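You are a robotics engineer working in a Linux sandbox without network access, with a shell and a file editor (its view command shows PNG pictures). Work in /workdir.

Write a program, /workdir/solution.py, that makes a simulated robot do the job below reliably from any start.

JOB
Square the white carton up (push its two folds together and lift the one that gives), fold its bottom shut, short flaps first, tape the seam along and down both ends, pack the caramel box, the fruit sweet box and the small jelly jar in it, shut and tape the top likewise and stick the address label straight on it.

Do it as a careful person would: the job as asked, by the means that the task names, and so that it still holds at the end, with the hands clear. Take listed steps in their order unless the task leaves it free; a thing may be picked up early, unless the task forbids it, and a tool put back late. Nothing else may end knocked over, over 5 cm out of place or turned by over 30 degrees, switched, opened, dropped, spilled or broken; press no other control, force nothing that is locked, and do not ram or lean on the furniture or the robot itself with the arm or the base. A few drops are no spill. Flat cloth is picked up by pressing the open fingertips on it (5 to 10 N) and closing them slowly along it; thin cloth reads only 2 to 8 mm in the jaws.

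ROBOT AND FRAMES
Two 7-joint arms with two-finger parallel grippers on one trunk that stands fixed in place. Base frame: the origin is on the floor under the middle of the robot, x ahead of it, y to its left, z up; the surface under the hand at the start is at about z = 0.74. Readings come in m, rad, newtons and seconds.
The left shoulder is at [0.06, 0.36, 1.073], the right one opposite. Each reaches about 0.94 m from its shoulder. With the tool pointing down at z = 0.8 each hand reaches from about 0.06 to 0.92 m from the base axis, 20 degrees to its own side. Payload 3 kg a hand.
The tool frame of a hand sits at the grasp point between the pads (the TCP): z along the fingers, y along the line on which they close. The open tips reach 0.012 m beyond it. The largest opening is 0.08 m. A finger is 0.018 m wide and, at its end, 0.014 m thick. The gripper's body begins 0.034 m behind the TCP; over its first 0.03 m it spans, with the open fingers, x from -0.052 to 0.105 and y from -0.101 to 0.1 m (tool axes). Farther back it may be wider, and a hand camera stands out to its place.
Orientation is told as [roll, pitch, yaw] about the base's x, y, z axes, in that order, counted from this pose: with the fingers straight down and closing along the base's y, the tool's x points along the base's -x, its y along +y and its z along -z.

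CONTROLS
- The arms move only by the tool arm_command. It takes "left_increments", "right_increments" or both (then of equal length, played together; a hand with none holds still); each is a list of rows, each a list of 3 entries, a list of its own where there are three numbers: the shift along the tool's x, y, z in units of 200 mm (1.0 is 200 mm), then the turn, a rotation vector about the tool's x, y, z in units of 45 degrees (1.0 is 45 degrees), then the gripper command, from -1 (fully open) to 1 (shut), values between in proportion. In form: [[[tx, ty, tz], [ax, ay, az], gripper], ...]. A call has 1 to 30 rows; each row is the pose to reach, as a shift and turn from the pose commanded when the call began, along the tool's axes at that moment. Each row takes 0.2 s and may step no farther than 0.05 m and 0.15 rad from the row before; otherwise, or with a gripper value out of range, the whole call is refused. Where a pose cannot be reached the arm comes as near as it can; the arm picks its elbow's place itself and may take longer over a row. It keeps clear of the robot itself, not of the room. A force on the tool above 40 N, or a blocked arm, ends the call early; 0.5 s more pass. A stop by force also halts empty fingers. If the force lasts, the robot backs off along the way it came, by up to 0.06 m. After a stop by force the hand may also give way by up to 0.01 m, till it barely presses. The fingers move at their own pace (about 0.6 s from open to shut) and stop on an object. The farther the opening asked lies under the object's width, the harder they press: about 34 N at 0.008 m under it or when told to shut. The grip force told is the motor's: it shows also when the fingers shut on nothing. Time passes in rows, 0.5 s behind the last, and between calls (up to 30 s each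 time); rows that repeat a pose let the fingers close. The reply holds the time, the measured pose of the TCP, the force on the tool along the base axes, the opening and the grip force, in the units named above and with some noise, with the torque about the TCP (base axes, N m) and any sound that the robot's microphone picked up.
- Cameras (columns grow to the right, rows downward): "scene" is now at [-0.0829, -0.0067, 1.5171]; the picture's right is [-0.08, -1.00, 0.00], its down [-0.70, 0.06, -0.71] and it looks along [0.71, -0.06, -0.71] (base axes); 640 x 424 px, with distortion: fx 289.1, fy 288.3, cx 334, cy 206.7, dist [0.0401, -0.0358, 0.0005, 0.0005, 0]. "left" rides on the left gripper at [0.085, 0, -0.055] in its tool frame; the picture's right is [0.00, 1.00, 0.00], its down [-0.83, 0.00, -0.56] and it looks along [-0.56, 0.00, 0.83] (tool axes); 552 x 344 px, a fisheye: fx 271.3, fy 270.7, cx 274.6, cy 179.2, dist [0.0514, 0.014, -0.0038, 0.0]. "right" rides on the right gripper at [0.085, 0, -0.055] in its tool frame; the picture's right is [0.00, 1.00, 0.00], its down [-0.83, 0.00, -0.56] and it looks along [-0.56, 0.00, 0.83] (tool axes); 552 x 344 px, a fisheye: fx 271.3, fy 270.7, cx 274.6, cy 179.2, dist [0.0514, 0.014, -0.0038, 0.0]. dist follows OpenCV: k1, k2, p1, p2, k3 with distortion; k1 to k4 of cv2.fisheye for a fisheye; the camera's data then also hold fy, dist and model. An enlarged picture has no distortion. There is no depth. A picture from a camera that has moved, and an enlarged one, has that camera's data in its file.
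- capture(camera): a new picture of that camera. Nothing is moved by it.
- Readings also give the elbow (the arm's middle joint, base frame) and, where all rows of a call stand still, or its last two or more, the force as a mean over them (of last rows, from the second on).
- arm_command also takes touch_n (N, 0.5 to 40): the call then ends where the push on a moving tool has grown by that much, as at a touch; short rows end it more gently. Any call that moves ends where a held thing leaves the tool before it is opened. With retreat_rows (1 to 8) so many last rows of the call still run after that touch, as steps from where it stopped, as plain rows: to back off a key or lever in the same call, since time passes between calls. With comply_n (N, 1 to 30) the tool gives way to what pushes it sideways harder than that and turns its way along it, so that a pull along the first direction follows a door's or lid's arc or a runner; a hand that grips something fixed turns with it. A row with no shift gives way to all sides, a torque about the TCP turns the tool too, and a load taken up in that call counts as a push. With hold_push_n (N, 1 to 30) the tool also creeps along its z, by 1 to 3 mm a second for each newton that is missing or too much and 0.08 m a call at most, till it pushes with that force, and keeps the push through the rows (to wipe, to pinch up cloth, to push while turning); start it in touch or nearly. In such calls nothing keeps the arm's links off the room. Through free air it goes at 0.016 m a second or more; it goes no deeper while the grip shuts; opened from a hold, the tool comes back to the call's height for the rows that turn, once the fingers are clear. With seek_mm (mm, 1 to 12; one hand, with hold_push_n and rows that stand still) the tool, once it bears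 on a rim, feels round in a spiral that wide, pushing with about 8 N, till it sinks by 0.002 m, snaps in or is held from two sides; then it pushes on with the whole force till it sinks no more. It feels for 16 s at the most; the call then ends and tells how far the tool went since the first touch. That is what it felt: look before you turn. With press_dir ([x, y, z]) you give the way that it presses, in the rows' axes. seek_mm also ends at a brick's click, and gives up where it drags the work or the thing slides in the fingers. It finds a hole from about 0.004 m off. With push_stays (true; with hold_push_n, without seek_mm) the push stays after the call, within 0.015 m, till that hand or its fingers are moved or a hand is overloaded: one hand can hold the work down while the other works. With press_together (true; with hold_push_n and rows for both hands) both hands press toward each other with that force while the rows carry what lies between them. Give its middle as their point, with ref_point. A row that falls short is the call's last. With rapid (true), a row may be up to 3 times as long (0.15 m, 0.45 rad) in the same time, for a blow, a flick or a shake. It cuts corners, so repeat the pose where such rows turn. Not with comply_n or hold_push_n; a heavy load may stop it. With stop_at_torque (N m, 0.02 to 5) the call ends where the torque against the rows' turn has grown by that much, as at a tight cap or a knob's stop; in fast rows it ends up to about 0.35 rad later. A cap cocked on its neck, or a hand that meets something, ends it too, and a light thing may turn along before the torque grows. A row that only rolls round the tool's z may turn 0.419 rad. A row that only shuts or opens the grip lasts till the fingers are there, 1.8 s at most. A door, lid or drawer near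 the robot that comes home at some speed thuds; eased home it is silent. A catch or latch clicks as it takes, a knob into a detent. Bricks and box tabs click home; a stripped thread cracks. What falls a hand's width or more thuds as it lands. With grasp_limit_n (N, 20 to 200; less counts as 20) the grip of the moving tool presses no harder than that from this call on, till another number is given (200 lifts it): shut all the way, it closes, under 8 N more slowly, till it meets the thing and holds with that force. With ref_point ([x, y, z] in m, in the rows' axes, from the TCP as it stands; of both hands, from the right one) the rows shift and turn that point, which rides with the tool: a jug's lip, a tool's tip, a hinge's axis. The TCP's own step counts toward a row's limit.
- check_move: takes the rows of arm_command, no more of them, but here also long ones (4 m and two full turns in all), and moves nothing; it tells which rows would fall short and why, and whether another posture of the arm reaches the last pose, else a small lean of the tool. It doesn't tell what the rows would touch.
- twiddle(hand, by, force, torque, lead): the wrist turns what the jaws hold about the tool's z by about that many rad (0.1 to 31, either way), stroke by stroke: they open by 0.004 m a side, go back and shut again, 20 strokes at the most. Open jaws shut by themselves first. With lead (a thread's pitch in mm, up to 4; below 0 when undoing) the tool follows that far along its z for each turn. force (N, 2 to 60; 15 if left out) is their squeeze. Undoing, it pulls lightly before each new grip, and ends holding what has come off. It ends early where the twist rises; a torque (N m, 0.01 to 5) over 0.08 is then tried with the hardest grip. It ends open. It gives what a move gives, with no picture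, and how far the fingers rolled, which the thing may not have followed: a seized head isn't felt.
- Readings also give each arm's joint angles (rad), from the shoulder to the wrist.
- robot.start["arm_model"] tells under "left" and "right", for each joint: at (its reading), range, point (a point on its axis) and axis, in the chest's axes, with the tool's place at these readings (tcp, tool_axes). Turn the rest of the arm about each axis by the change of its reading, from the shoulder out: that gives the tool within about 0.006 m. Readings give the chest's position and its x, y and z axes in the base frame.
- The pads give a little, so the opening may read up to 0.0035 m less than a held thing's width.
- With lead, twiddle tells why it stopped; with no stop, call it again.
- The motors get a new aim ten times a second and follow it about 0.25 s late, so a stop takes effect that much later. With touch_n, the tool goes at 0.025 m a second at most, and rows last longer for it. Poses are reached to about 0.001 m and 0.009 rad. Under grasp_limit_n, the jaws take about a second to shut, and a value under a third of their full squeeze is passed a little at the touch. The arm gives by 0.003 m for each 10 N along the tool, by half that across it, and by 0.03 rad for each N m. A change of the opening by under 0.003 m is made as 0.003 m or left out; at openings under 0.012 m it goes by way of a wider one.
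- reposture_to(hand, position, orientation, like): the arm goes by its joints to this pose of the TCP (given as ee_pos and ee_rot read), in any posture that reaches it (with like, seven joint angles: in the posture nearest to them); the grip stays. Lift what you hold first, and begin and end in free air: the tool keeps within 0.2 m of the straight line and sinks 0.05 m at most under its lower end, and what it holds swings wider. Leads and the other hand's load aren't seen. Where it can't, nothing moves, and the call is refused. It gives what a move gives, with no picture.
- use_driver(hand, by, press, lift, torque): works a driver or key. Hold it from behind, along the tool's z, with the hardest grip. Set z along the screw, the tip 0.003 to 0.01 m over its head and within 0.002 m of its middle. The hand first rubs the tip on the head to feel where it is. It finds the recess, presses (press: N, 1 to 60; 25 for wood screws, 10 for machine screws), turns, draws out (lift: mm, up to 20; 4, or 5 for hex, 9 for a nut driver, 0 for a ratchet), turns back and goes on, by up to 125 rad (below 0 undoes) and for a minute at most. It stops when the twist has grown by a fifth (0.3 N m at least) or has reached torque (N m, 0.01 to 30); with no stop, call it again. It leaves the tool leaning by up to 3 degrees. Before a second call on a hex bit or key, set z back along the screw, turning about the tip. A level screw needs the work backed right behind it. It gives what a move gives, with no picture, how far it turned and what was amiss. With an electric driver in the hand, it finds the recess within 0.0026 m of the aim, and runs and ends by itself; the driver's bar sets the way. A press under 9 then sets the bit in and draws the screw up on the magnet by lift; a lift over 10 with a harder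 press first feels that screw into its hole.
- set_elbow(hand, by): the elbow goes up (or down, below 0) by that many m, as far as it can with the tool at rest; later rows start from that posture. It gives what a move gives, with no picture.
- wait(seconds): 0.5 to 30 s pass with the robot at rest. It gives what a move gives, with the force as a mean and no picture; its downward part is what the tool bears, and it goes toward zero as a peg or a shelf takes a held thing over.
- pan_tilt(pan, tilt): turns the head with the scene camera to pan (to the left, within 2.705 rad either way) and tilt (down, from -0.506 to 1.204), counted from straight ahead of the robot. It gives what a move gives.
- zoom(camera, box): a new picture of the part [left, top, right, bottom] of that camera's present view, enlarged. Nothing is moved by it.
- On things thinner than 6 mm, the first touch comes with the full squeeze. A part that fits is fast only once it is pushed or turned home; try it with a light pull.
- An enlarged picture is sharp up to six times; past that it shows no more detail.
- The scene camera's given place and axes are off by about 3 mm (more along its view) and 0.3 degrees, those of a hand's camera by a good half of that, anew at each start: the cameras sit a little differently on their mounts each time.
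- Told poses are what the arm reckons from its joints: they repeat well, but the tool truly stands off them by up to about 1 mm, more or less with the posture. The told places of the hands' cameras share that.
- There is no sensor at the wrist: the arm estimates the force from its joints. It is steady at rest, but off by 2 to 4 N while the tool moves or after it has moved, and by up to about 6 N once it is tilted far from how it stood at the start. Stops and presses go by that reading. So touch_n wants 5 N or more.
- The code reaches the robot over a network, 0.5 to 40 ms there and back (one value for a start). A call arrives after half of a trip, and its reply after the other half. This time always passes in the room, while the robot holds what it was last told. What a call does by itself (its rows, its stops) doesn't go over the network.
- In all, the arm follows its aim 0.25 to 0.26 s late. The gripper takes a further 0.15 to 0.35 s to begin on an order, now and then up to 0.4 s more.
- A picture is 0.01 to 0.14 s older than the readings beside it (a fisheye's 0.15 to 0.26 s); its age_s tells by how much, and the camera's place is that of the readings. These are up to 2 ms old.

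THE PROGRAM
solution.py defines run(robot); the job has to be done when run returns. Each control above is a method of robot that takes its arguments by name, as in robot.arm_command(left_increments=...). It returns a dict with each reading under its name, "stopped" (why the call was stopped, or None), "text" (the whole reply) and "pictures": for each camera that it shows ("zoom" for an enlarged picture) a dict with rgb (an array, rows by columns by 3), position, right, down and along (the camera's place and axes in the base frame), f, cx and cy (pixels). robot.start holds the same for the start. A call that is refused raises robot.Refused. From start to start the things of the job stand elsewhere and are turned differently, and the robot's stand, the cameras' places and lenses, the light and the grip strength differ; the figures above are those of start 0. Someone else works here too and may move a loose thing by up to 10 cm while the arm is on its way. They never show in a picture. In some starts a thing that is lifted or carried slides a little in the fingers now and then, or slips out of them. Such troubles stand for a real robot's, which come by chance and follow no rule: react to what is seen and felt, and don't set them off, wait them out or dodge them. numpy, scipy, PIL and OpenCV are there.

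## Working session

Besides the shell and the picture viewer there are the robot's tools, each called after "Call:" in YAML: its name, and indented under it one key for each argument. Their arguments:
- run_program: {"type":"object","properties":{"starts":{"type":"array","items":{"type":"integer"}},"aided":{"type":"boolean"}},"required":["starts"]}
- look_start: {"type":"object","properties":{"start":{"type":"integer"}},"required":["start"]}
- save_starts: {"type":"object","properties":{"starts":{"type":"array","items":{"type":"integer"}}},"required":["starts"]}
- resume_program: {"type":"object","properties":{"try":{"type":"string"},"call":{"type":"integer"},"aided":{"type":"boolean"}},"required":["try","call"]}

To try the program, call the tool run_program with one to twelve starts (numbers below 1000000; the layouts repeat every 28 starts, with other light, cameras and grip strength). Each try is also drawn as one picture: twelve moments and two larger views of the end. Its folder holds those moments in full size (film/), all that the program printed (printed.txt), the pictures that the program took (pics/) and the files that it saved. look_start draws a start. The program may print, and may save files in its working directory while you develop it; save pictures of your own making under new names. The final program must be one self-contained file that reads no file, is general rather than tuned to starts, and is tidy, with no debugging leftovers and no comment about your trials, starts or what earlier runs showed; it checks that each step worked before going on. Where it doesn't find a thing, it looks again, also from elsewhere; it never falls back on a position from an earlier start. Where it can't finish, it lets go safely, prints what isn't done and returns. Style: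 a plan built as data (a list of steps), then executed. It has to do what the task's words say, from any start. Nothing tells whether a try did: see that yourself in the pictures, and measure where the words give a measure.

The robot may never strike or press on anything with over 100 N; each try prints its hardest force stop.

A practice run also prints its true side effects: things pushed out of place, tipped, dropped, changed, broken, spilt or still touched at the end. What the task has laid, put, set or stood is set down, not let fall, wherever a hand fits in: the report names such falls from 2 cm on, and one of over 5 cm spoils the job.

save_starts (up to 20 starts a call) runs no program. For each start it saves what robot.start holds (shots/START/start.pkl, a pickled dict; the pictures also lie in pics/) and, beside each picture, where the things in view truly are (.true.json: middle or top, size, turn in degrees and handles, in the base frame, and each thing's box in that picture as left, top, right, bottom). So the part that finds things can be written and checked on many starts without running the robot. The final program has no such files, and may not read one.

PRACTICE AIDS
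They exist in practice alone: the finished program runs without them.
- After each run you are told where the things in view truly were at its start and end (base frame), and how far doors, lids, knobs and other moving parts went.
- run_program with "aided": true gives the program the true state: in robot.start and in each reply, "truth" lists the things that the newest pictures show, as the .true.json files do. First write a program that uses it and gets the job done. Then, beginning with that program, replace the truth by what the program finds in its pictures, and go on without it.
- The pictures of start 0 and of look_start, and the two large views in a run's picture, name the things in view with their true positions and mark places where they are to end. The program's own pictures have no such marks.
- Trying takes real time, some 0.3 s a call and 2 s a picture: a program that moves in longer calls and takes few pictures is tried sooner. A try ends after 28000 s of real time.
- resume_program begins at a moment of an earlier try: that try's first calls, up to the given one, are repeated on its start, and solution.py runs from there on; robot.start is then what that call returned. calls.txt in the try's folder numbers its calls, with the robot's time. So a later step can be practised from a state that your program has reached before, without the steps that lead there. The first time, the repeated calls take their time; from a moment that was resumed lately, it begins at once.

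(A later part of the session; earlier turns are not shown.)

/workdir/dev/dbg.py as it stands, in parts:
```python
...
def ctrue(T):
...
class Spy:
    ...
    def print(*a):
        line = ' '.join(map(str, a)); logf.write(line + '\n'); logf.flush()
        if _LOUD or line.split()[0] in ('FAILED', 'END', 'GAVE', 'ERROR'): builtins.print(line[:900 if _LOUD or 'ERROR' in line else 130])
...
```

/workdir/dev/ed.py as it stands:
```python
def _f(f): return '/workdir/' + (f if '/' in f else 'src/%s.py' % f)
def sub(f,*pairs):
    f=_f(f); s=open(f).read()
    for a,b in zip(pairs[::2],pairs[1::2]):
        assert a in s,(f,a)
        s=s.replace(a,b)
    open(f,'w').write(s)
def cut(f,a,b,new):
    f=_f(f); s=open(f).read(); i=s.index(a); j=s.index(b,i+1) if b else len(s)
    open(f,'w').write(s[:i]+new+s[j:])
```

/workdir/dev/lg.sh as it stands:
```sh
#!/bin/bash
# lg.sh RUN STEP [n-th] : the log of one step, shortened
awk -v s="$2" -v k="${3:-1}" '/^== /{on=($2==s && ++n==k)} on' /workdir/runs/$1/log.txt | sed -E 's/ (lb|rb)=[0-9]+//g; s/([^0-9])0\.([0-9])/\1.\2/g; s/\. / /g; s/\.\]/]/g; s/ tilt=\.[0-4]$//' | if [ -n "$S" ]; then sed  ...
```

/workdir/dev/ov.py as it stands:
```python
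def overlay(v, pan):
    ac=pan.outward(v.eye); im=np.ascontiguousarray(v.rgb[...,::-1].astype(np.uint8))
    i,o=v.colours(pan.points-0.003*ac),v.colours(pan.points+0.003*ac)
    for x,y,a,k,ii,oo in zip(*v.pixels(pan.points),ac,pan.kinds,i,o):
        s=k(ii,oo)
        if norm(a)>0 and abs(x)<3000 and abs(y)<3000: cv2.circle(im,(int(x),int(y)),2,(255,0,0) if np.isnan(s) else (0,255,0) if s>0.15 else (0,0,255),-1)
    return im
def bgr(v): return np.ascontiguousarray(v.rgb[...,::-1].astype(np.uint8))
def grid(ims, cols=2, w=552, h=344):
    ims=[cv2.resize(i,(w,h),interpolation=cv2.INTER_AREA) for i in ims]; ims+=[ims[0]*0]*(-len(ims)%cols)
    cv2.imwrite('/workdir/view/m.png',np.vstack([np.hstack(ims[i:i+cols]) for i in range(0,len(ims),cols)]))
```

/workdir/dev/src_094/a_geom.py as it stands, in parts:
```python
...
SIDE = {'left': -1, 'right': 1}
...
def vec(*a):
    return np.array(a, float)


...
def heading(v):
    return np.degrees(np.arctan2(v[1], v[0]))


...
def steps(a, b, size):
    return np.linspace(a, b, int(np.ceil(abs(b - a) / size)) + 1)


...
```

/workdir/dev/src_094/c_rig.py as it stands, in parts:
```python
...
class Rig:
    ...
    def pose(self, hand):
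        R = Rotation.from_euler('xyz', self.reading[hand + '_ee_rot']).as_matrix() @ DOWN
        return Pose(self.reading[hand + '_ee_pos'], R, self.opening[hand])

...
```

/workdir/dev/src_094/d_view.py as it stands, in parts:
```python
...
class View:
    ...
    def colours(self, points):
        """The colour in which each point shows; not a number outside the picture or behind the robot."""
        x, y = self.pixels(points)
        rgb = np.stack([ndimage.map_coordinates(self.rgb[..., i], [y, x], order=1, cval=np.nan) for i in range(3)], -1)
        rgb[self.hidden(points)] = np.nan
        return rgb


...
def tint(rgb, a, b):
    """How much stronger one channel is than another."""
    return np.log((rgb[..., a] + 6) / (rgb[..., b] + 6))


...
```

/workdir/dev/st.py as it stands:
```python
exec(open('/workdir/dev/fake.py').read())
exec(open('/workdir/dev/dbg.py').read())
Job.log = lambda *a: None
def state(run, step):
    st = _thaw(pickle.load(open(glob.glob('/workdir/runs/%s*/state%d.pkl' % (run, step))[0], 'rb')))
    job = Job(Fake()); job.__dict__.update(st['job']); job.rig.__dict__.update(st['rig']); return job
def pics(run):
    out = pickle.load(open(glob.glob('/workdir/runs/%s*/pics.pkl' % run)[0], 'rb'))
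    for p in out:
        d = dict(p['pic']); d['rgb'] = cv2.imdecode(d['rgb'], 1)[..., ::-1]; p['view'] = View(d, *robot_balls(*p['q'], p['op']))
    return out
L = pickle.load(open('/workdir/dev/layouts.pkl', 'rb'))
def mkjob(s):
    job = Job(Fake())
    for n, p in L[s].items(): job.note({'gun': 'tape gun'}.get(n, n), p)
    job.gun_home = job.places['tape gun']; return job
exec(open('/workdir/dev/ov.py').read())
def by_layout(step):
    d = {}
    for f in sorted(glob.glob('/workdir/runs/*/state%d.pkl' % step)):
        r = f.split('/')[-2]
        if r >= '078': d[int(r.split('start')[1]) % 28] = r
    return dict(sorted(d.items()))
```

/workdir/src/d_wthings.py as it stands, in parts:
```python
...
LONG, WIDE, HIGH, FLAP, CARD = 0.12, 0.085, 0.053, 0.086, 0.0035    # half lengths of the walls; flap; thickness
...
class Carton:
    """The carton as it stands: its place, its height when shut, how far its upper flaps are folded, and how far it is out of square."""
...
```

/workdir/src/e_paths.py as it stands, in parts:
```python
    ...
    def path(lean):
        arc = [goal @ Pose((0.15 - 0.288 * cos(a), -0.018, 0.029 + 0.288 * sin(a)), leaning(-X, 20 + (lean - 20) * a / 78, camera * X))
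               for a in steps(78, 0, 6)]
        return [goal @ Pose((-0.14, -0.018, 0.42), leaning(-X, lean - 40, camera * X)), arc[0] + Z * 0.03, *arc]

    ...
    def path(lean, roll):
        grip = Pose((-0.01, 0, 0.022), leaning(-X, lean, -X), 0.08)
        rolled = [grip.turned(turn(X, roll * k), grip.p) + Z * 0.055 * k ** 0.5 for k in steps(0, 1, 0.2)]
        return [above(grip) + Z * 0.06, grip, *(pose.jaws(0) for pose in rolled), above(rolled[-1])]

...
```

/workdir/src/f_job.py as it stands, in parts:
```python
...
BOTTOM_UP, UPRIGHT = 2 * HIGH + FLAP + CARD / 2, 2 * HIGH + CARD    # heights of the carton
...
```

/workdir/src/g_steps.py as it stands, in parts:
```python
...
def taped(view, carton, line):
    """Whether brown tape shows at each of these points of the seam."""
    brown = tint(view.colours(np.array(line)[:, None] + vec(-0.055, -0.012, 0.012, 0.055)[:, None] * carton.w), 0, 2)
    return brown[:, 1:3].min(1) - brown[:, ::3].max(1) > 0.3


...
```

```bash
cd /workdir && cat src/f_job.py
```

```text
# ---------------------------------------------------------------- finding and handling things

BOTTOM_UP, UPRIGHT = 2 * HIGH + FLAP + CARD / 2, 2 * HIGH + CARD    # heights of the carton

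# What can be carried: its width in the jaws, the grip that it bears, the turn after which it looks the same, balls that cover it.
Load = namedtuple('Load', 'width force period balls')
LOADS = {name: Load(width - 0.002, 20, 30 if name == JAR else 180,
                    [(x, 0, height / 2 + 0.008, width / 2 + 0.006) for x in np.linspace(-1, 1, 3) * (length - width) / 2])
         for name, (length, width, height) in GOODS.items()}
LOADS['tape gun'] = Load(0.022, 200, 360, GUN_BALLS)


def carried(balls, grip):
    return [(*grip.inverse().at(*ball[:3]), ball[3]) for ball in balls]


class Job:
    """What is known of the things on the table, and the ways of finding and handling them."""

    def __init__(self, robot):
        self.rig = Rig(robot)
        self.places = {}
        self.looks = {name: [thing] for name, thing in THINGS.items()}
        self.carton = None
        self.held = {}
        self.layout = None
        self.bench = None
        self.pinch = None
        self.tries = 0

    def note(self, name, place):
        self.places[name] = vec(*place)
        self.rig.room[name] = placed(self.looks[name][0].blocks, laid(*place))

    def note_tube(self, x, y, yaw, angle):
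        self.places['tube'] = vec(x, y, yaw, angle)
        self.rig.room['carton'] = placed([block((-0.135, 0.13 + 2 * WIDE * max(0, cos(angle))), (-0.14, 0.14), (0, 0.18))], laid(x, y, yaw))

    def note_carton(self, **changes):
        self.carton = self.carton.changed(**changes)
        self.rig.room['carton'] = self.carton.blocks()

    def find(self, name, views, area):
        """Looks for a thing within an area of these views; tells whether it is there."""
        under = ('table', 'flat carton') if name in GOODS else ('table',)
        others = [box for n in (*THINGS, 'carton') if n not in (name, *under) for box in self.rig.room.get(n, [])]
        found = [(*match(view, thing, outline, area, others), thing)
                 for view in views for thing in self.looks[name] for outline in thing.outlines]
        score, place, share, thing = max(found, key=lambda entry: entry[0] + 0.5 * entry[2])
        self.log('find', name, place, score, share)
        if min(score, share) < thing.sure:
            return False
        self.looks[name].sort(key=lambda look: look is not thing)
        self.note(name, place)
        return True

    def log(self, *words):
        pass

    def search(self, *names, closely=False):
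        """Looks for things all over the table: with the head, and then or instead closely with the hands."""
        rig = self.rig
        rig.park(*HANDS)
        whole = rig.view('scene')
        if 'table' not in self.places and not self.find('table', [whole], Box((0.88, 0, 0), np.eye(3), (0.2, 0.4, 0))):
            raise Failed('the table is not to be seen')
        table = laid(*self.places['table'])
        for name in names:
            rig.room.pop(name, None)

        def vantages():
            if not closely:
                yield [whole] + [rig.view('scene', [table.at(*p) for p in oblong(0.33, 0.45, 0, -0.07, y)]) for y in (0.25, -0.25)]
            for y in (0.45, 0.15, -0.15, -0.45):
                yield self.look_at(table.at(-0.15, y, 0), [HANDS[y < 0]])

        for views in vantages():
            names = [name for name in names if not self.find(name, views, Box(
                table.at(0.1 if name == 'leaflet' else -0.1, 0, 0), table.R, (0.16 if name == 'leaflet' else 0.28, 0.68, 0)))]
            if not names:
                return
        raise Failed('the %s is not to be seen' % names[0])

    def find_fallen(self, name):
        """Looks for a thing that has fallen, and sees from close by which way up it lies."""
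        for looks, closely in product(FALLEN.get(name, [[THINGS[name]]]), (False, True)):
            self.looks[name] = list(looks)
            with suppress(Failed):
                self.search(name, closely=closely)
                if all(self.find(name, self.look_at(laid(*self.places[name]).p, HANDS), around(self.places[name], 0.22)) for _ in range(2)):
                    del self.looks[name][1:]
                    return
        self.looks[name] = [THINGS[name]]
        raise Failed('the %s is not to be seen' % name)

    def look_at(self, target, hands):
        """Views of the target from above, by those of the hands that get there, or else by the head."""
        rig, cameras = self.rig, []
        for hand in sorted(hands, key=lambda hand: norm(rig.pose(hand).p - target)):
            outs = [turn(Z, -SIDE[hand] * a) @ X for a in (140, 110, 170, 80)]
            with suppress(Unreachable):
                rig.approach(hand, [[Pose(target + out * 0.139 + Z * 0.277, axes(-Z, out), 0.08)] for out in outs], dislike=0.15)
                cameras.append(hand)
        return [rig.view(camera) for camera in sorted(cameras) or ['scene']]

    def reach_for(self, hand, name, paths, dislike=0.0):
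        """Takes the hand to a thing and looks at it from there, till it lies as expected; gives the path that was chosen."""
        for tried in range(4):
            expected = self.places[name]
            index = self.rig.approach(hand, paths(laid(*expected)), [name], dislike)
            if not self.find(name, [self.rig.view(hand)], around(expected, 0.13)):
                self.search(name, closely=tried % 2)
                continue
            swing = wrap(self.places[name][2] - expected[2], 180) * (name != JAR)
            self.note(name, (*self.places[name][:2], expected[2] + swing))
            if norm(self.places[name][:2] - expected[:2]) < 0.025 and abs(swing) < 8:
                return index, paths(laid(*self.places[name]))[index]
        raise Failed('the %s does not stay where it is' % name)

    def measure(self, views, place, doubt):
        """The share of the carton's outline that the views show near this place, its place in them, and its skew."""
        values, share = fit(views, self.carton.panels, [*place, 0, 0, 0, 0, 0], vec(doubt, doubt, 400 * doubt, 4, 4, 4, 4, 4), 0.008 + 0.8 * doubt)
        self.log('sight' if doubt > 0.01 else 'confirm', values, share)
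        return share * (abs(values[3]) < 8), values[:3], values[3]

    def sight(self, hands=HANDS):
        """Measures where the standing carton is, and pushes it back if it has left the place chosen for it."""
        rig = self.rig
        for tried in range(5):
            views = self.look_at(self.carton.at(0, 0, -0.03), hands)
            share, place, skew = found = self.measure(views, self.carton.place, 0.02)
            if share < 0.75:
                share, place, skew = max(found, self.measure(views, hunt(views[0], self.carton.panels, place), 0.02), key=itemgetter(0))
            if share < 0.52:
                rig.park(*HANDS)
                self.note_carton(place=hunt(rig.view('scene'), self.carton.panels, self.carton.place))
                continue
            self.note_carton(place=place, skew=skew)
            if norm((place - self.bench) / (1, 1, 250)) < 0.025 / (1 + self.tries) + 0.005 * tried or not self.push_carton():
                return views
        raise Failed('the carton does not stand as it should')

    def push_carton(self):
        """Pushes the standing carton toward its place, away from the table's edge first; tells whether a hand could do so."""
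        rig, pushed = self.rig, False
        u, w, _ = laid(*self.bench).R.T
        ahead = [(along * ((laid(*self.bench).p - self.carton.pose.p) @ along), along, axis) for along, axis in ((u, X), (w, Y))]
        for shift, along, axis in sorted(ahead, key=lambda option: -option[0][0]):
            goal = vec(*(self.carton.pose.p + shift)[:2], self.bench[2])
            if norm((goal - self.carton.place) / (1, 1, 250)) > 0.006:
                paths = push_paths(self.carton, goal, -np.sign(shift @ along) * axis)
                with suppress(Failed):
                    hand, index = rig.approach_either(paths, ['carton', 'pushed'])
                    *push, away = paths[index]
                    rig.move(hand, *push, step=0.005, touch_n=12)
                    self.log('pushed', hand, shift)
                    rig.move(hand, rig.pose(hand) + (away.p - push[-1].p))
                    self.note_carton(place=goal)
                    pushed = True
        return pushed

    def confirm(self, views):
        """Makes sure from these views that the carton still stands where it was measured, and gives its place in them."""
        share, place, _ = self.measure(views, self.carton.place, 0.005)
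        if share < 0.43 - 0.05 * self.tries or norm(place[:2] - self.carton.place[:2]) > 0.015 + 0.003 * self.tries:
            raise Failed('the carton has moved')
        return place

    def close_in(self, paths):
        """Takes both hands to the carton; gives the path that each of them is to follow."""
        self.sight()
        chosen = self.rig.approach_both(paths(self.carton), ['carton'])
        self.confirm([self.rig.view(camera) for camera in (*HANDS, 'scene')])
        return chosen

    def lower(self, hand, goal, beyond=0.0, force=8):
        """Lowers the hand to the goal or till it touches; tells how far above the goal it ended."""
        rig = self.rig
        if rig.pose(hand).p[2] < goal.p[2] + 0.024 or not rig.move(hand, goal + Z * 0.02, step=0.005, touch_n=12):
            rig.move(hand, goal - Z * beyond, step=0.0013, touch_n=force)
        return rig.pose(hand).p[2] - goal.p[2]

    def rise(self, hand, by):
        self.rig.move(hand, self.rig.pose(hand) + Z * by)

    def drag(self, hand, path, force):
        """Presses the fingertips on a thing and slides it over the table; it turns only while it slides, so the way may have loops."""
        rig, (_, start, end, away) = self.rig, path
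        loops = max(0, round((abs(heading(end.R @ start.R[0])) - 100 * norm(end.p - start.p)) / 4))
        poses = [start, *between([start, end], 0.006, 0.009 if loops else 0.03)]
        rig.move(hand, start + Z * 0.015)
        self.lower(hand, start, 0.012, 6)
        rig.press(hand, [rig.pose(hand)] * 4, -Z, force)
        rig.press(hand, [pose + 0.008 * (turn(Z, a) @ X - X) for pose, a in zip(poses, np.linspace(0, 360 * loops, len(poses)))], -Z, force)
        rig.move(hand, away)

    def slide(self, hand, name, goal, point, force):
        """Drags a thing by this point of it till it lies at the goal."""
        for tried in range(3 * self.tries, 3 * self.tries + 5):
            _, path = self.reach_for(hand, name, lambda pose: drag_paths(pose, laid(*goal), point), 0.02)
            if norm(path[2].p - path[1].p) < 0.008 + 0.002 * tried and abs(wrap(self.places[name][2] - goal[2])) < 3 + tried:
                return
            self.drag(hand, path, force)
            self.note(name, goal)
        raise Failed('the %s does not slide along' % name)

    def grasp(self, hand, name, over, grip, up, force):
        """Comes down on a thing, shuts the jaws and lifts it; tells whether it came along."""
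        rig, width = self.rig, LOADS[name].width
        rig.move(hand, over)
        if not rig.move(hand, between([over, grip], 0.011)[-6], step=0.005, touch_n=12) and self.lower(hand, grip) < 0.004:
            rig.jaws(hand, 0, grasp_limit_n=force)
            self.log('grasp', rig.width(hand))
            if abs(rig.width(hand) - width) < 0.007:
                lost = rig.move(hand, grip.jaws(0) + Z * 0.01, up.jaws(0), step=0.01)
                if not lost and abs(rig.width(hand) - width) < 0.007:
                    del rig.room[name]
                    return True
        rig.jaws(hand, grip.opening)
        rig.move(hand, up.jaws(grip.opening))
        return False

    def take(self, hand, name, grips, dislike=0.0, skews=(0,)):
        """Picks a thing up with one of these grips; jaws that come down askew turn it as they shut."""
        choices = [(grip, grip.turned(turn(Z, spin + skew), 0).jaws(0.08 if skew else grip.opening))
                   for skew in skews for grip in grips for spin in range(0, 360, LOADS[name].period)]
        for _ in range(4):
            index, (over, grip) = self.reach_for(hand, name, lambda pose: [[above(pose @ g), pose @ g] for _, g in choices], dislike)
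            if self.grasp(hand, name, over, grip, over, LOADS[name].force):
                return self.hold(hand, name, choices[index][0])
        raise Failed('the %s cannot be gripped' % name)

    def hold(self, hand, name, grip):
        self.held[hand] = name, grip
        self.rig.load[hand] = carried(LOADS[name].balls, grip)

    def has_lost(self, hand):
        return abs(self.rig.width(hand) - LOADS[self.held[hand][0]].width) > 0.01

    def check_hold(self, hand):
        name, _ = self.held[hand]
        if self.has_lost(hand):
            self.let_go(hand, 0.08)
            self.find_fallen(name)
            raise Failed('the %s has slipped out of the hand' % name)

    def back_off(self):
        """Lifts the hands clear of whatever they are near, takes them aside, and looks for what they have lost."""
        rig = self.rig
        hands = sorted(HANDS, key=lambda hand: -rig.pose(hand).p[2])
        for hand, _ in product(hands, range(6)):
            with suppress(Failed):
                if rig.clearance(hand, rig.joints(hand)[None], ['arm'])[0] < 0.02:
                    rig.move(hand, rig.pose(hand) + Z * 0.05, step=0.005, touch_n=15)
        for hand in hands * 2:
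            with suppress(Failed):
                rig.park(hand)
        for hand in list(self.held):
            with suppress(Failed):
                self.check_hold(hand)

    def give_up(self):
        """Sets down what the hands hold, each thing where it was taken from."""
        for hand, (name, _) in list(self.held.items()):
            with suppress(Failed):
                self.put(hand, [self.places[name] + Z * spin for spin in range(0, 360, 90)])
        self.back_off()

    def let_go(self, hand, opening):
        self.rig.jaws(hand, opening)
        self.rig.load[hand] = []
        del self.held[hand]

    def put(self, hand, places, dislike=0.02, droop=0.0):
        """Sets what the hand holds, which may hang lower by so much, down at one of these places on the table."""
        name, grip = self.held[hand]
        paths = [[above(goal) + Z * droop, goal + Z * 0.012] for place in places for goal in [laid(*place) @ grip.jaws(0)]]
        index = self.rig.approach(hand, paths, dislike=dislike)
        over, near = paths[index]
        self.check_hold(hand)
        self.rig.move(hand, near + Z * 0.003, step=0.005, touch_n=15)
        if self.has_lost(hand) or self.lower(hand, near - Z * 0.012, 0.001) > 0.04 + droop:
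            self.rig.move(hand, over)
            raise Failed('the %s has not come down on the table as it should' % name)
        self.let_go(hand, grip.opening)
        self.note(name, places[index])
        self.rig.move(hand, over.jaws(grip.opening))


def around(place, reach):
    return Box((*place[:2], 0), np.eye(3), (reach, reach, 0))


def above(grip):
    """Where a hand waits before it goes to this grip."""
    return grip + unit(Z - grip.R[:, 2]) * 0.1
```

```bash
cd /workdir && export OMP_NUM_THREADS=1 && cat > /tmp/t1.py <<'E'
exec(open('/workdir/dev/st.py').read())
import os
for run in sorted(os.listdir('/workdir/runs')):
    if run<'070' or not os.path.exists('/workdir/runs/%s/pics.pkl'%run): continue
    try: P=[p for p in pics(run) if p['tag'].startswith('check the') and 'tape' in p['tag'] and p['cam']!='scene']
    except Exception as e: continue
    o=[]
    for p in P:
        try: c=ctrue(p['T'])
        except Exception: continue
        if c is None: continue
        yaw=heading(c[1][:,0])%180-180; carton=Carton((*c[0][:2],yaw),BOTTOM_UP if 'bottom' in p['tag'] else UPRIGHT,90,90)
        v=p['view']; s=SIDE[p['cam']]
        if v.eye[2]-carton.pose.p[2]>0.22: continue
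        out=s*carton.u; end=carton.pose.p+out*LONG
        line = [end - out * along for along in steps(0.01, LONG, 0.01)] + [end + out * CARD - Z * down for down in steps(0.012, 0.04, 0.007)]
        rgb=v.colours(np.array(line)[:, None] + vec(-0.055, -0.012, 0.012, 0.055,-0.07,-0.036,0.036,0.07)[:, None] * carton.w)
        brown = tint(rgb, 0, 2)
        m=brown[:, 1:3].min(1) - brown[:, [0,3]].max(1)
        bare=np.maximum(brown[:,5]-brown[:,4],brown[:,6]-brown[:,7])
        o.append('%.2f/%.2f'%(m.min(),np.nanmax(bare)))
    if o: print(run,*o)
E
python3 /tmp/t1.py
```

```text
071_start23 1.10/0.01 -0.02/0.01
072_start23 1.10/0.01 -0.03/0.02
073_start23 -0.02/0.01
077_start23 1.08/0.02 0.65/0.03
078_start33 1.09/0.02 0.39/0.02 1.01/0.02 0.39/0.05
078_start37 -0.01/0.01 1.00/0.01 0.67/0.02 1.00/0.02 0.69/0.02
078_start40 1.21/0.01 0.79/0.03
078_start41 1.10/0.02 0.61/0.03 1.12/0.02 0.59/0.04
078_start42 1.05/0.01 0.60/0.02 1.07/0.01 0.63/0.02
078_start45 0.94/0.02 0.73/0.02 1.02/0.02 0.64/0.02
078_start46 0.97/0.02 0.60/0.04 1.09/0.02 0.69/0.03
078_start49 1.07/0.03 0.54/0.07 1.06/0.04 0.61/0.04
078_start50 1.00/0.01 0.57/0.01 1.01/0.02 0.58/0.01
078_start51 1.15/0.01 0.69/0.03 1.14/0.01 0.72/0.01
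086_start44 0.98/0.01 0.51/0.02 0.95/0.01 0.52/0.02
087_start52 0.89/0.01 0.68/0.01
087_start53 1.05/0.01 0.59/0.02 1.08/0.01 0.56/0.03
087_start54 1.11/0.02 0.66/0.02 1.15/0.03 0.68/0.04
087_start56 1.17/0.02 0.57/0.03
087_start57 1.19/0.01 0.81/0.02 1.18/0.02 0.79/0.05
087_start58 1.08/0.03 0.53/0.04 1.10/0.02 0.59/0.02
087_start59 1.09/0.01 0.66/0.02 1.05/0.01 0.64/0.03
087_start60 1.08/0.02 0.75/0.03 1.07/0.02 0.77/0.03
087_start61 1.11/0.02 0.42/0.02 1.14/0.05 0.55/0.02
087_start64 1.10/0.03 0.69/0.02 1.08/0.04 0.71/0.03
088_start40 1.18/0.01 0.78/0.02
088_start52 0.97/0.02 0.68/0.02 0.99/0.02 0.71/0.01
088_start55 1.14/0.00 0.70/0.00 1.12/0.01 0.77/0.03
088_start56 1.15/0.02 0.54/0.04 1.15/0.01 0.59/0.06
088_start62 1.03/0.03 0.72/0.03 1.09/0.01 0.74/0.01
088_start63 1.10/0.01 0.63/0.01 1.09/0.01 0.63/0.01
088_start65 1.02/0.03 0.68/0.02 1.06/0.02 0.71/0.01
088_start66 1.13/0.01 0.66/0.01 1.18/0.01 0.65/0.02
088_start67 1.04/0.02 0.56/0.04 0.99/0.03 0.71/0.03
088_start68 0.92/0.01 0.46/0.02 0.91/0.02 0.49/0.04
088_start69 1.00/0.01 0.55/0.01 1.03/0.01 0.55/0.03
088_start70 0.99/0.01 0.61/0.03 0.99/0.01 0.67/0.03
089_start71 1.02/0.02 0.53/0.04 1.03/0.01 0.60/0.03
089_start72 1.08/0.02 0.77/0.02 1.07/0.04 0.79/0.01
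089_start73 0.97/0.03 0.70/0.01 0.95/0.02 0.71/0.01
089_start74 1.11/0.02 0.62/0.03 1.09/0.02 0.62/0.04
089_start75 1.05/0.02 0.65/0.01 1.12/0.02
089_start76 1.09/0.03 0.85/0.02 1.13/0.04 0.78/0.01
089_start77 1.01/0.01 0.68/0.01
089_start78 1.08/0.04 0.71/0.02 1.08/0.03 0.71/0.02
089_start79 1.05/0.02 0.73/0.01 1.07/0.02 0.70/0.02
089_start80 0.98/0.01 0.62/0.02 0.98/0.01 0.64/0.01
089_start81 1.08/0.01 0.57/0.03 1.11/0.01 0.55/0.04
089_start82 0.97/0.01 0.51/0.02 0.97/0.01 0.52/0.02
092_start83 1.09/0.01 0.84/0.02 1.12/0.01 0.90/0.02
092_start84 1.21/0.03 0.83/0.02 1.22/0.01 0.81/0.03
092_start86 1.01/0.02 0.49/0.02 1.00/0.01 0.49/0.02
092_start87 0.90/0.03 0.51/0.02 0.92/0.01 0.49/0.02
092_start88 1.15/0.01 0.36/0.06
092_start89 1.13/0.02 0.61/0.04 1.12/0.01 0.63/0.04
092_start90 1.11/0.03 0.66/0.02 1.05/0.03 0.66/0.02
092_start91 1.11/0.02 0.47/0.02 1.12/0.01 0.43/0.03
092_start93 0.98/0.02 0.70/0.01 0.97/0.03 0.72/0.02
092_start94 1.03/0.01 0.64/0.01 1.01/0.01 0.66/0.03
093_start101 0.87/0.01 0.39/0.03 0.83/0.02 -0.03/0.02 0.83/0.02 -0.05/0.01 0.83/0.02 -0.00/0.02 0.83/0.02 -0.01/0.02
093_start102 1.05/0.01 0.68/0.04 1.05/0.03 0.59/0.05
093_start77 1.02/0.01 0.71/0.01 1.02/0.01 0.70/0.01
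093_start84 1.15/0.02 0.80/0.02 1.16/0.01 0.82/0.01
093_start85 1.13/0.01 0.74/0.03 1.14/0.01 0.71/0.02
093_start88 1.15/0.02 0.37/0.04 1.11/0.02 0.35/0.02
093_start89 1.18/0.02 0.62/0.01 1.16/0.01 0.64/0.03
093_start92 1.04/0.01 0.60/0.03 1.00/0.01 0.59/0.01
093_start96 1.07/0.01 0.57/0.01 -0.39/0.79 1.06/0.01 0.71/0.01
093_start97 1.15/0.02 0.87/0.03 1.18/0.01 0.88/0.06
093_start98 1.04/0.04 0.71/0.04 -0.03/0.30
093_start99 0.95/0.03 0.66/0.03 0.91/0.01 0.66/0.01
098_start101 0.87/0.02 0.39/0.02 0.84/0.02 -0.04/0.02 0.85/0.02 0.41/0.02
098_start104 1.04/0.03 0.58/0.02 1.05/0.01 0.59/0.01
098_start105 0.96/0.03 0.50/0.04 0.94/0.04 0.43/0.02
098_start106 1.04/0.04 0.66/0.02 1.00/0.03 0.68/0.01
098_start107 1.03/0.01 0.46/0.02 1.03/0.02 0.43/0.01
098_start108 1.09/0.01 0.69/0.01 1.05/0.02 0.73/0.02
098_start109 1.14/0.02 0.48/0.03 1.15/0.01 0.69/0.01
098_start110 1.12/0.01 0.93/0.04 1.10/0.01 0.81/0.02
098_start111 1.14/0.03 0.58/0.02 1.14/0.03 0.50/0.01
098_start114 1.01/0.02 0.52/0.01 0.97/0.03 0.46/0.04
098_start115 1.02/0.02 0.64/0.02 0.98/0.01 0.66/0.04
099_start101 0.85/0.02 -0.05/0.01
104_start116 1.08/0.02 0.58/0.04 1.08/0.02 0.64/0.01
104_start117 1.04/0.02 0.42/0.01 1.07/0.01 0.44/0.02
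104_start118 1.05/0.03 0.79/0.01 1.06/0.02 0.81/0.02
104_start119 1.01/0.01 0.29/0.02 0.95/0.02 0.29/0.01 0.97/0.02 0.28/0.02 0.98/0.01 0.30/0.02
104_start120 1.03/0.01 0.70/0.01 1.05/0.02 0.77/0.03
104_start121 0.97/0.01 0.70/0.02 0.97/0.03 0.71/0.02
104_start122 0.99/0.02 0.46/0.04 1.02/0.02 0.45/0.02
104_start123 1.21/0.01 1.05/0.01 1.18/0.01 0.87/0.02
104_start124 1.00/0.01 0.37/0.03 1.00/0.01 0.55/0.02
104_start125 1.05/0.01 0.59/0.01 1.10/0.02 0.60/0.02
104_start126 0.93/0.01 0.45/0.02 1.04/0.02 0.47/0.02
104_start127 1.04/0.04 0.74/0.02 1.03/0.02 0.75/0.02
```

```bash
cd /workdir && export OMP_NUM_THREADS=1 && python3 - <<'E'
exec(open('/workdir/dev/ed.py').read())
sub('g_steps',"brown[:, ::3].max(1) > 0.3","brown[:, ::3].max(1) > 0.14")
E
for r in runs/104_*; do echo $r $(cat $r/printed.txt | cut -c1-110 | tr '\n' '|'); done; W=200 dev/lg.sh 104_start124 29; W=200 dev/lg.sh 104_start124 30;  W=200 dev/lg.sh 104_start124 31
```

```text
runs/104_start116 END #564 real 2137|
runs/104_start117 END #634 real 2111|
runs/104_start118 FAILED 14 #267 the carton has moved ['close_in', 'confirm']|FAILED 17 #353 the left arm was stopped on its way ['approach', 'travel', 'swing']|FAILED 23 #528 the right arm was stopped on its way ['lay_gun', 'put', 'approach']|END #602 real 2004|
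runs/104_start119 FAILED 2 #44 the left arm was stopped on its way ['shift_goods', 'put', 'approach']|FAILED 13 #283 the tape does not cover the seam and both ends []|FAILED 13 #372 the tape does not cover the seam and both ends []|FAILED 13 #450 the tape does not cover the seam and both ends []|FAILED 13 #532 the tape does not cover the seam and both ends []|GAVE UP|END #536 real 1942|
runs/104_start120 FAILED 2 #19 the left arm was stopped on its way ['shift_goods', 'put', 'approach']|FAILED 9 #174 the carton has moved ['close_in', 'confirm']|END #611 real 2079|
runs/104_start121 END #551 real 1852|
runs/104_start122 FAILED 19 #364 the carton has moved ['close_in', 'confirm']|END #560 real 1880|
runs/104_start123 END #620 real 1937|
runs/104_start124 FAILED 31 #588 the right arm finds no way there ['slide_gun', 'slide', 'reach_for']|FAILED 31 #591 the right arm finds no way there ['slide_gun', 'slide', 'reach_for']|FAILED 31 #591 the right arm finds no way there ['slide_gun', 'slide', 'reach_for']|FAILED 31 #591 the right arm finds no way there ['slide_gun', 'slide', 'reach_for']|GAVE UP|END #591 real 2036|
runs/104_start125 END #541 real 1772|
runs/104_start126 END #527 real 1845|
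runs/104_start127 END #540 real 1846|
== 29 slide the parcel aside #555 t=1203 real 1948
#555 benches parcel .16 F [-0 -2 -1] [ 1 1 -0] lt=94 rt=95 th=89.4 c=[.643 .072 .795] yaw=-53.6
#559 sight [.643 .068] [-54.1 1.3 1.4 -.5 3.3 5.1] .75 ERR 0,-4/-.5 lt=94 rt=95 th=89.4 c=[.643 .072 .795] yaw=-53.6
  !MOVED #563 address label [.673 .09  .85 ] [.737, .136, .85] -145.0 0
  !MOVED #563 white carton [.712 .124 .795] [.776, .171, .795] -54.0 90
#563 pushed right [.0652 .0474 0 ] F [ 2 -1 -1] [-1 -2 1] lt=94 rt=95 th=89.4 c=[.707 .119 .795] yaw=-54.0
#569 sight [.705 .118] [-53.8 .9 1.2 -.2 1.3 12.3] .83 ERR -1,-1/.2 lt=94 rt=95 th=89.4 c=[.707 .119 .795] yaw=-54.0
== 30 fetch the tape gun #569 t=1224 real 1975
  find tape gun [ .793 -.384 12.313] .87 .93 ERR 3,3/.3
#580 grasp .022 F [ 2 -2 -0] [-3 1 2]
== 31 slide the tape gun back #588 t=1271 real 2031
FAILED 31 #588 the right arm finds no way there ['slide_gun', 'slide', 'reach_for']
  joints [[-.286, -.908, -.216, 2.611, -.175, 1.429, -.398], [.061, 1.026, .405, 1.216, -.663, .578, -2.646]]
```

```bash
cd /workdir && sed -n 282,463p src/g_steps.py
```

```text
            raise Failed('the fold does not rise')

    for first, last in ((1, FLAT), (FLAT, 4), (4, 7), (7, 18)):
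        if last >= angle:
            rig.press('right', arc(first, last, (last - first) / 8), -u, 19 + 3 * job.tries)
            check(last, -0.004, 0.025)
    rig.play({'right': [pose - u * 0.003 for pose in arc(19, 45, 1.6)]}, touch_n=12)
    check(45, -0.015, 0.015)
    job.note_tube(*place_of(flat), 90)
    left = rig.pose('left')
    rig.move('left', left.turned(backstop(flat, 90).R @ left.R.T, left.at(TIP_HALF, 0, TIP)) + Z * 0.001)
    rig.play({'right': arc(46, 78, 1.6)})
    rig.press('right', arc(78, 87, 0.5), -Z, FIRM)
    job.log('arc', 87, (rig.pose('right').p - lifted_fold(flat, 87).p) @ flat.R)
    left = rig.pose('left')
    rig.move('left', left - u * 0.032 + Z * 0.01, step=0.005)
    rig.move('left', left - u * 0.07 + Z * 0.1, left - u * 0.2 + Z * 0.15)
    overbend(job, 'right', lambda a: lifted_fold(flat, a))


def open_carton(job):
    if 'tube' in job.places:
        return
    rig = job.rig
    try:
        rig.approach_both(opening_paths(laid(*job.places['flat carton'])), ['flat carton'])
    except Unreachable:
        job.layout = job.layout._replace(flat=job.layout.flat - FARTHER)
        raise
    place, share = fit([rig.view(hand) for hand in HANDS], lambda *at: FLAT_OUTLINE.moved(laid(*at)),
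                       job.places['flat carton'], vec(0.01, 0.01, 2), 0.016)
    job.log('find', 'flat carton', place, 0, share)
    if share < 0.3:
        raise Failed('the flat carton is no longer where it was')
    del rig.room['flat carton']
    job.note_tube(*place, 45)
    raise_fold(job, laid(*place), FLAT)


def sight_tube(job):
    """Measures where the opened carton lies and how far it is open."""
    rig, guess = job.rig, job.places['tube'][:3]
    views = job.look_at(laid(*guess).at(0, 0, 0.12), HANDS)

    def best(guesses):
        return max((fit(views, lying_tube, values, vec(0.02, 0.02, 8, 10), 0.03) for values in guesses), key=itemgetter(1))

    values, share = best([*guess, angle] for angle in (90, 75))
    if share < 0.6:
        values, share = best([values, *([*hunt(views[0], lying_tube, [*guess, angle]), angle] for angle in (90, 70, 50, 30, 15, 4))])
    job.log('tube', values, share)
    if share < 0.4:
        raise Failed('the carton is not to be seen')
    job.note_tube(*values)
    return laid(*values[:3]), values[3]


def push_back(job, flat, by):
    """Pushes the half open carton to the right by its left fold."""
    rig, u = job.rig, flat.R[:, 0]
    start = backstop(flat, FLAT).jaws(0.08) + Z * 0.002
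    path = [start + Z * 0.1, start, start + u * by, start + u * (by - 0.02) + Z * 0.1]
    rig.park('right')
    rig.approach('left', [[pose + Z * 0.004 for pose in path]], ['carton', 'pushed'])
    rig.move('left', *path, step=0.005, touch_n=12)
    job.note_tube(*place_of(flat + u * by), job.places['tube'][3])


def bend_from_above(job, flat, angle):
    """Bends the nearly square carton on with one hand on its upper wall."""
    rig, turns = job.rig, (0, 180, -30, 150, 30, 210)
    hand, index = rig.approach_either([[on_tube(flat, angle, toward) + Z * 0.03, *(on_tube(flat, a, toward) for a in steps(angle, 140, 10))]
                                       for toward in turns], ['carton'], 0.05)
    job.lower(hand, on_tube(flat, angle, turns[index]), 0.002, 5)
    rig.press(hand, [on_tube(flat, max(a, angle), turns[index]) for a in steps(angle - 12, 90, 1)], -Z, FIRM)
    overbend(job, hand, lambda a: on_tube(flat, a, turns[index]))


def square_carton(job):
    for least in (87, 86, 85, 83, 80):
        flat, angle = sight_tube(job)
        astray = (laid(*job.layout.flat).p - flat.p) @ flat.R[:, 0]
        if angle > least - 3 * job.tries:
            return
        if angle < 4:
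            del job.places['tube'], job.rig.room['carton']
            job.note('flat carton', place_of(flat))
            raise Failed('the carton is still flat')
        if angle > 78:
            bend_from_above(job, flat, angle)
        elif astray > 0.03:
            push_back(job, flat, astray + 0.01)
        else:
            job.rig.approach_both(opening_paths(flat, angle), ['carton'])
            raise_fold(job, flat, angle)
    raise Failed('the carton does not stay square')


def stand_carton_up(job):
    rig = job.rig
    flat, angle = laid(*job.places['tube'][:3]), job.places['tube'][3]
    ways = stand_up_ways(rig, flat, angle, job.layout.bench)
    if not ways:
        raise Failed('no arm can stand the carton up')
    hand = ways[0][1]
    paths = stand_up_paths(flat, angle, job.layout.bench, hand)
    rig.park(other(hand))
    before, pinch, *carry, down = paths[rig.approach(hand, paths, ['carton'], 0.1)]
    rig.move(hand, pinch, step=0.01)
    rig.jaws(hand, 0, grasp_limit_n=20)
    job.log('pinch', hand, rig.width(hand))
    if not 0.001 < rig.width(hand) < 0.008:
        rig.jaws(hand, pinch.opening)
        rig.move(hand, before)
        raise Failed('the flap is not in the fingers')
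    if rig.move(hand, *carry, step=0.012) or rig.width(hand) < 0.001:
        rig.jaws(hand, pinch.opening)
        raise Failed('the carton has slipped out of the hand')
    job.log('carried', rig.width(hand))
    job.lower(hand, down, 0.006, 5)
    job.log('down')
    rig.jaws(hand, 0.03)
    job.rise(hand, 0.06)
    job.bench, job.carton = job.layout.bench, Carton(job.layout.bench, BOTTOM_UP)
    job.note_carton()


def fold_short_flaps(job):
    rig = job.rig
    paths, carton = job.close_in(short_flap_paths), job.carton
    if not rig.play({hand: between(path[:-2], 0.006) for hand, path in paths.items()}, touch_n=18):
        rig.play({hand: between(path[-3:], 0.001) for hand, path in paths.items()}, touch_n=8)
    angle = 5 * min(rig.progress(hand, path) for hand, path in paths.items()) - 5
    job.log('folded', angle)
    rig.robot.wait(seconds=SETTING_TIME)
    rig.retrace(paths, 26)
    with suppress(Failed):
        rig.move_both({hand: rig.pose(hand) + carton.u * SIDE[hand] * 0.07 * (angle > 90) + Z * 0.02 for hand in HANDS})
    job.note_carton(short=min(92, 0.6 * angle))
    if angle < 138:
        raise Failed('the short flaps catch on something')


def fold_long_flaps(job):
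    rig = job.rig
    paths, carton = job.close_in(long_flap_paths), job.carton
    rig.play({hand: between(path, 0.006) for hand, path in paths.items()}, touch_n=18)
    angle = 5 * min(rig.progress(hand, path) for hand, path in paths.items()) - 5
    job.log('folded', angle)
    rig.retrace(paths, 14)
    if angle < 60:
        raise Failed('the long flaps catch on the short ones')
    rig.move_both({hand: rig.pose(hand) - carton.w * SIDE[hand] * 0.03 + Z * 0.04 for hand in HANDS})
    job.note_carton(long=45)


def slide_gun(job, goal):
    job.rig.park('left')
    if norm((goal - job.places['tape gun'])[:2]) > 0.012:
        job.slide('right', 'tape gun', goal, GUN_HUB, 10)


def free_gun(job, side, suits):
    """Slides the gun, which lies this side up, to the nearest place that suits."""
    rig, lying = job.rig, job.places['tape gun']
    least = min(0.025, gun_gap(rig, lying, side) - 0.005)
    slide_gun(job, gun_berth((place for place in places_round(lying, 0.3, (0, 30, -30, 60, -60, 90, -90))
                              if all(gun_gap(rig, passed, side) > least for passed in np.linspace(place, lying, 8))), suits))


def hoist_gun(job, side):
    """Takes the gun, which has fallen this side up, to where it can be gripped."""
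    rig = job.rig
    goal = gun_berth(places_round(vec(0.65, -0.3, 0), 0.32, (0, 20, 40, -40, 80)), partial(gun_lands, rig))
    free_gun(job, side, partial(gun_hoists, rig, side=side, play=0.02 + 0.012 * job.tries))
    paths = hoist_paths(laid(*job.places['tape gun']), side)
    index = rig.approach('right', paths, ['tape gun'], 0.05)
    if job.grasp('right', 'tape gun', *paths[index], 20):
        job.hold('right', 'tape gun', laid(*job.places['tape gun']).inverse() @ paths[index][1])
        rig.load['right'] = [(0, 0, z, 0.08) for z in (0.13, 0.23)]
        paths = gun_landings(rig, goal, HOISTS[index][0] * side)
        *landing, down = paths[rig.approach('right', paths, ['table', 'label', 'carton'], 0.5)]
```

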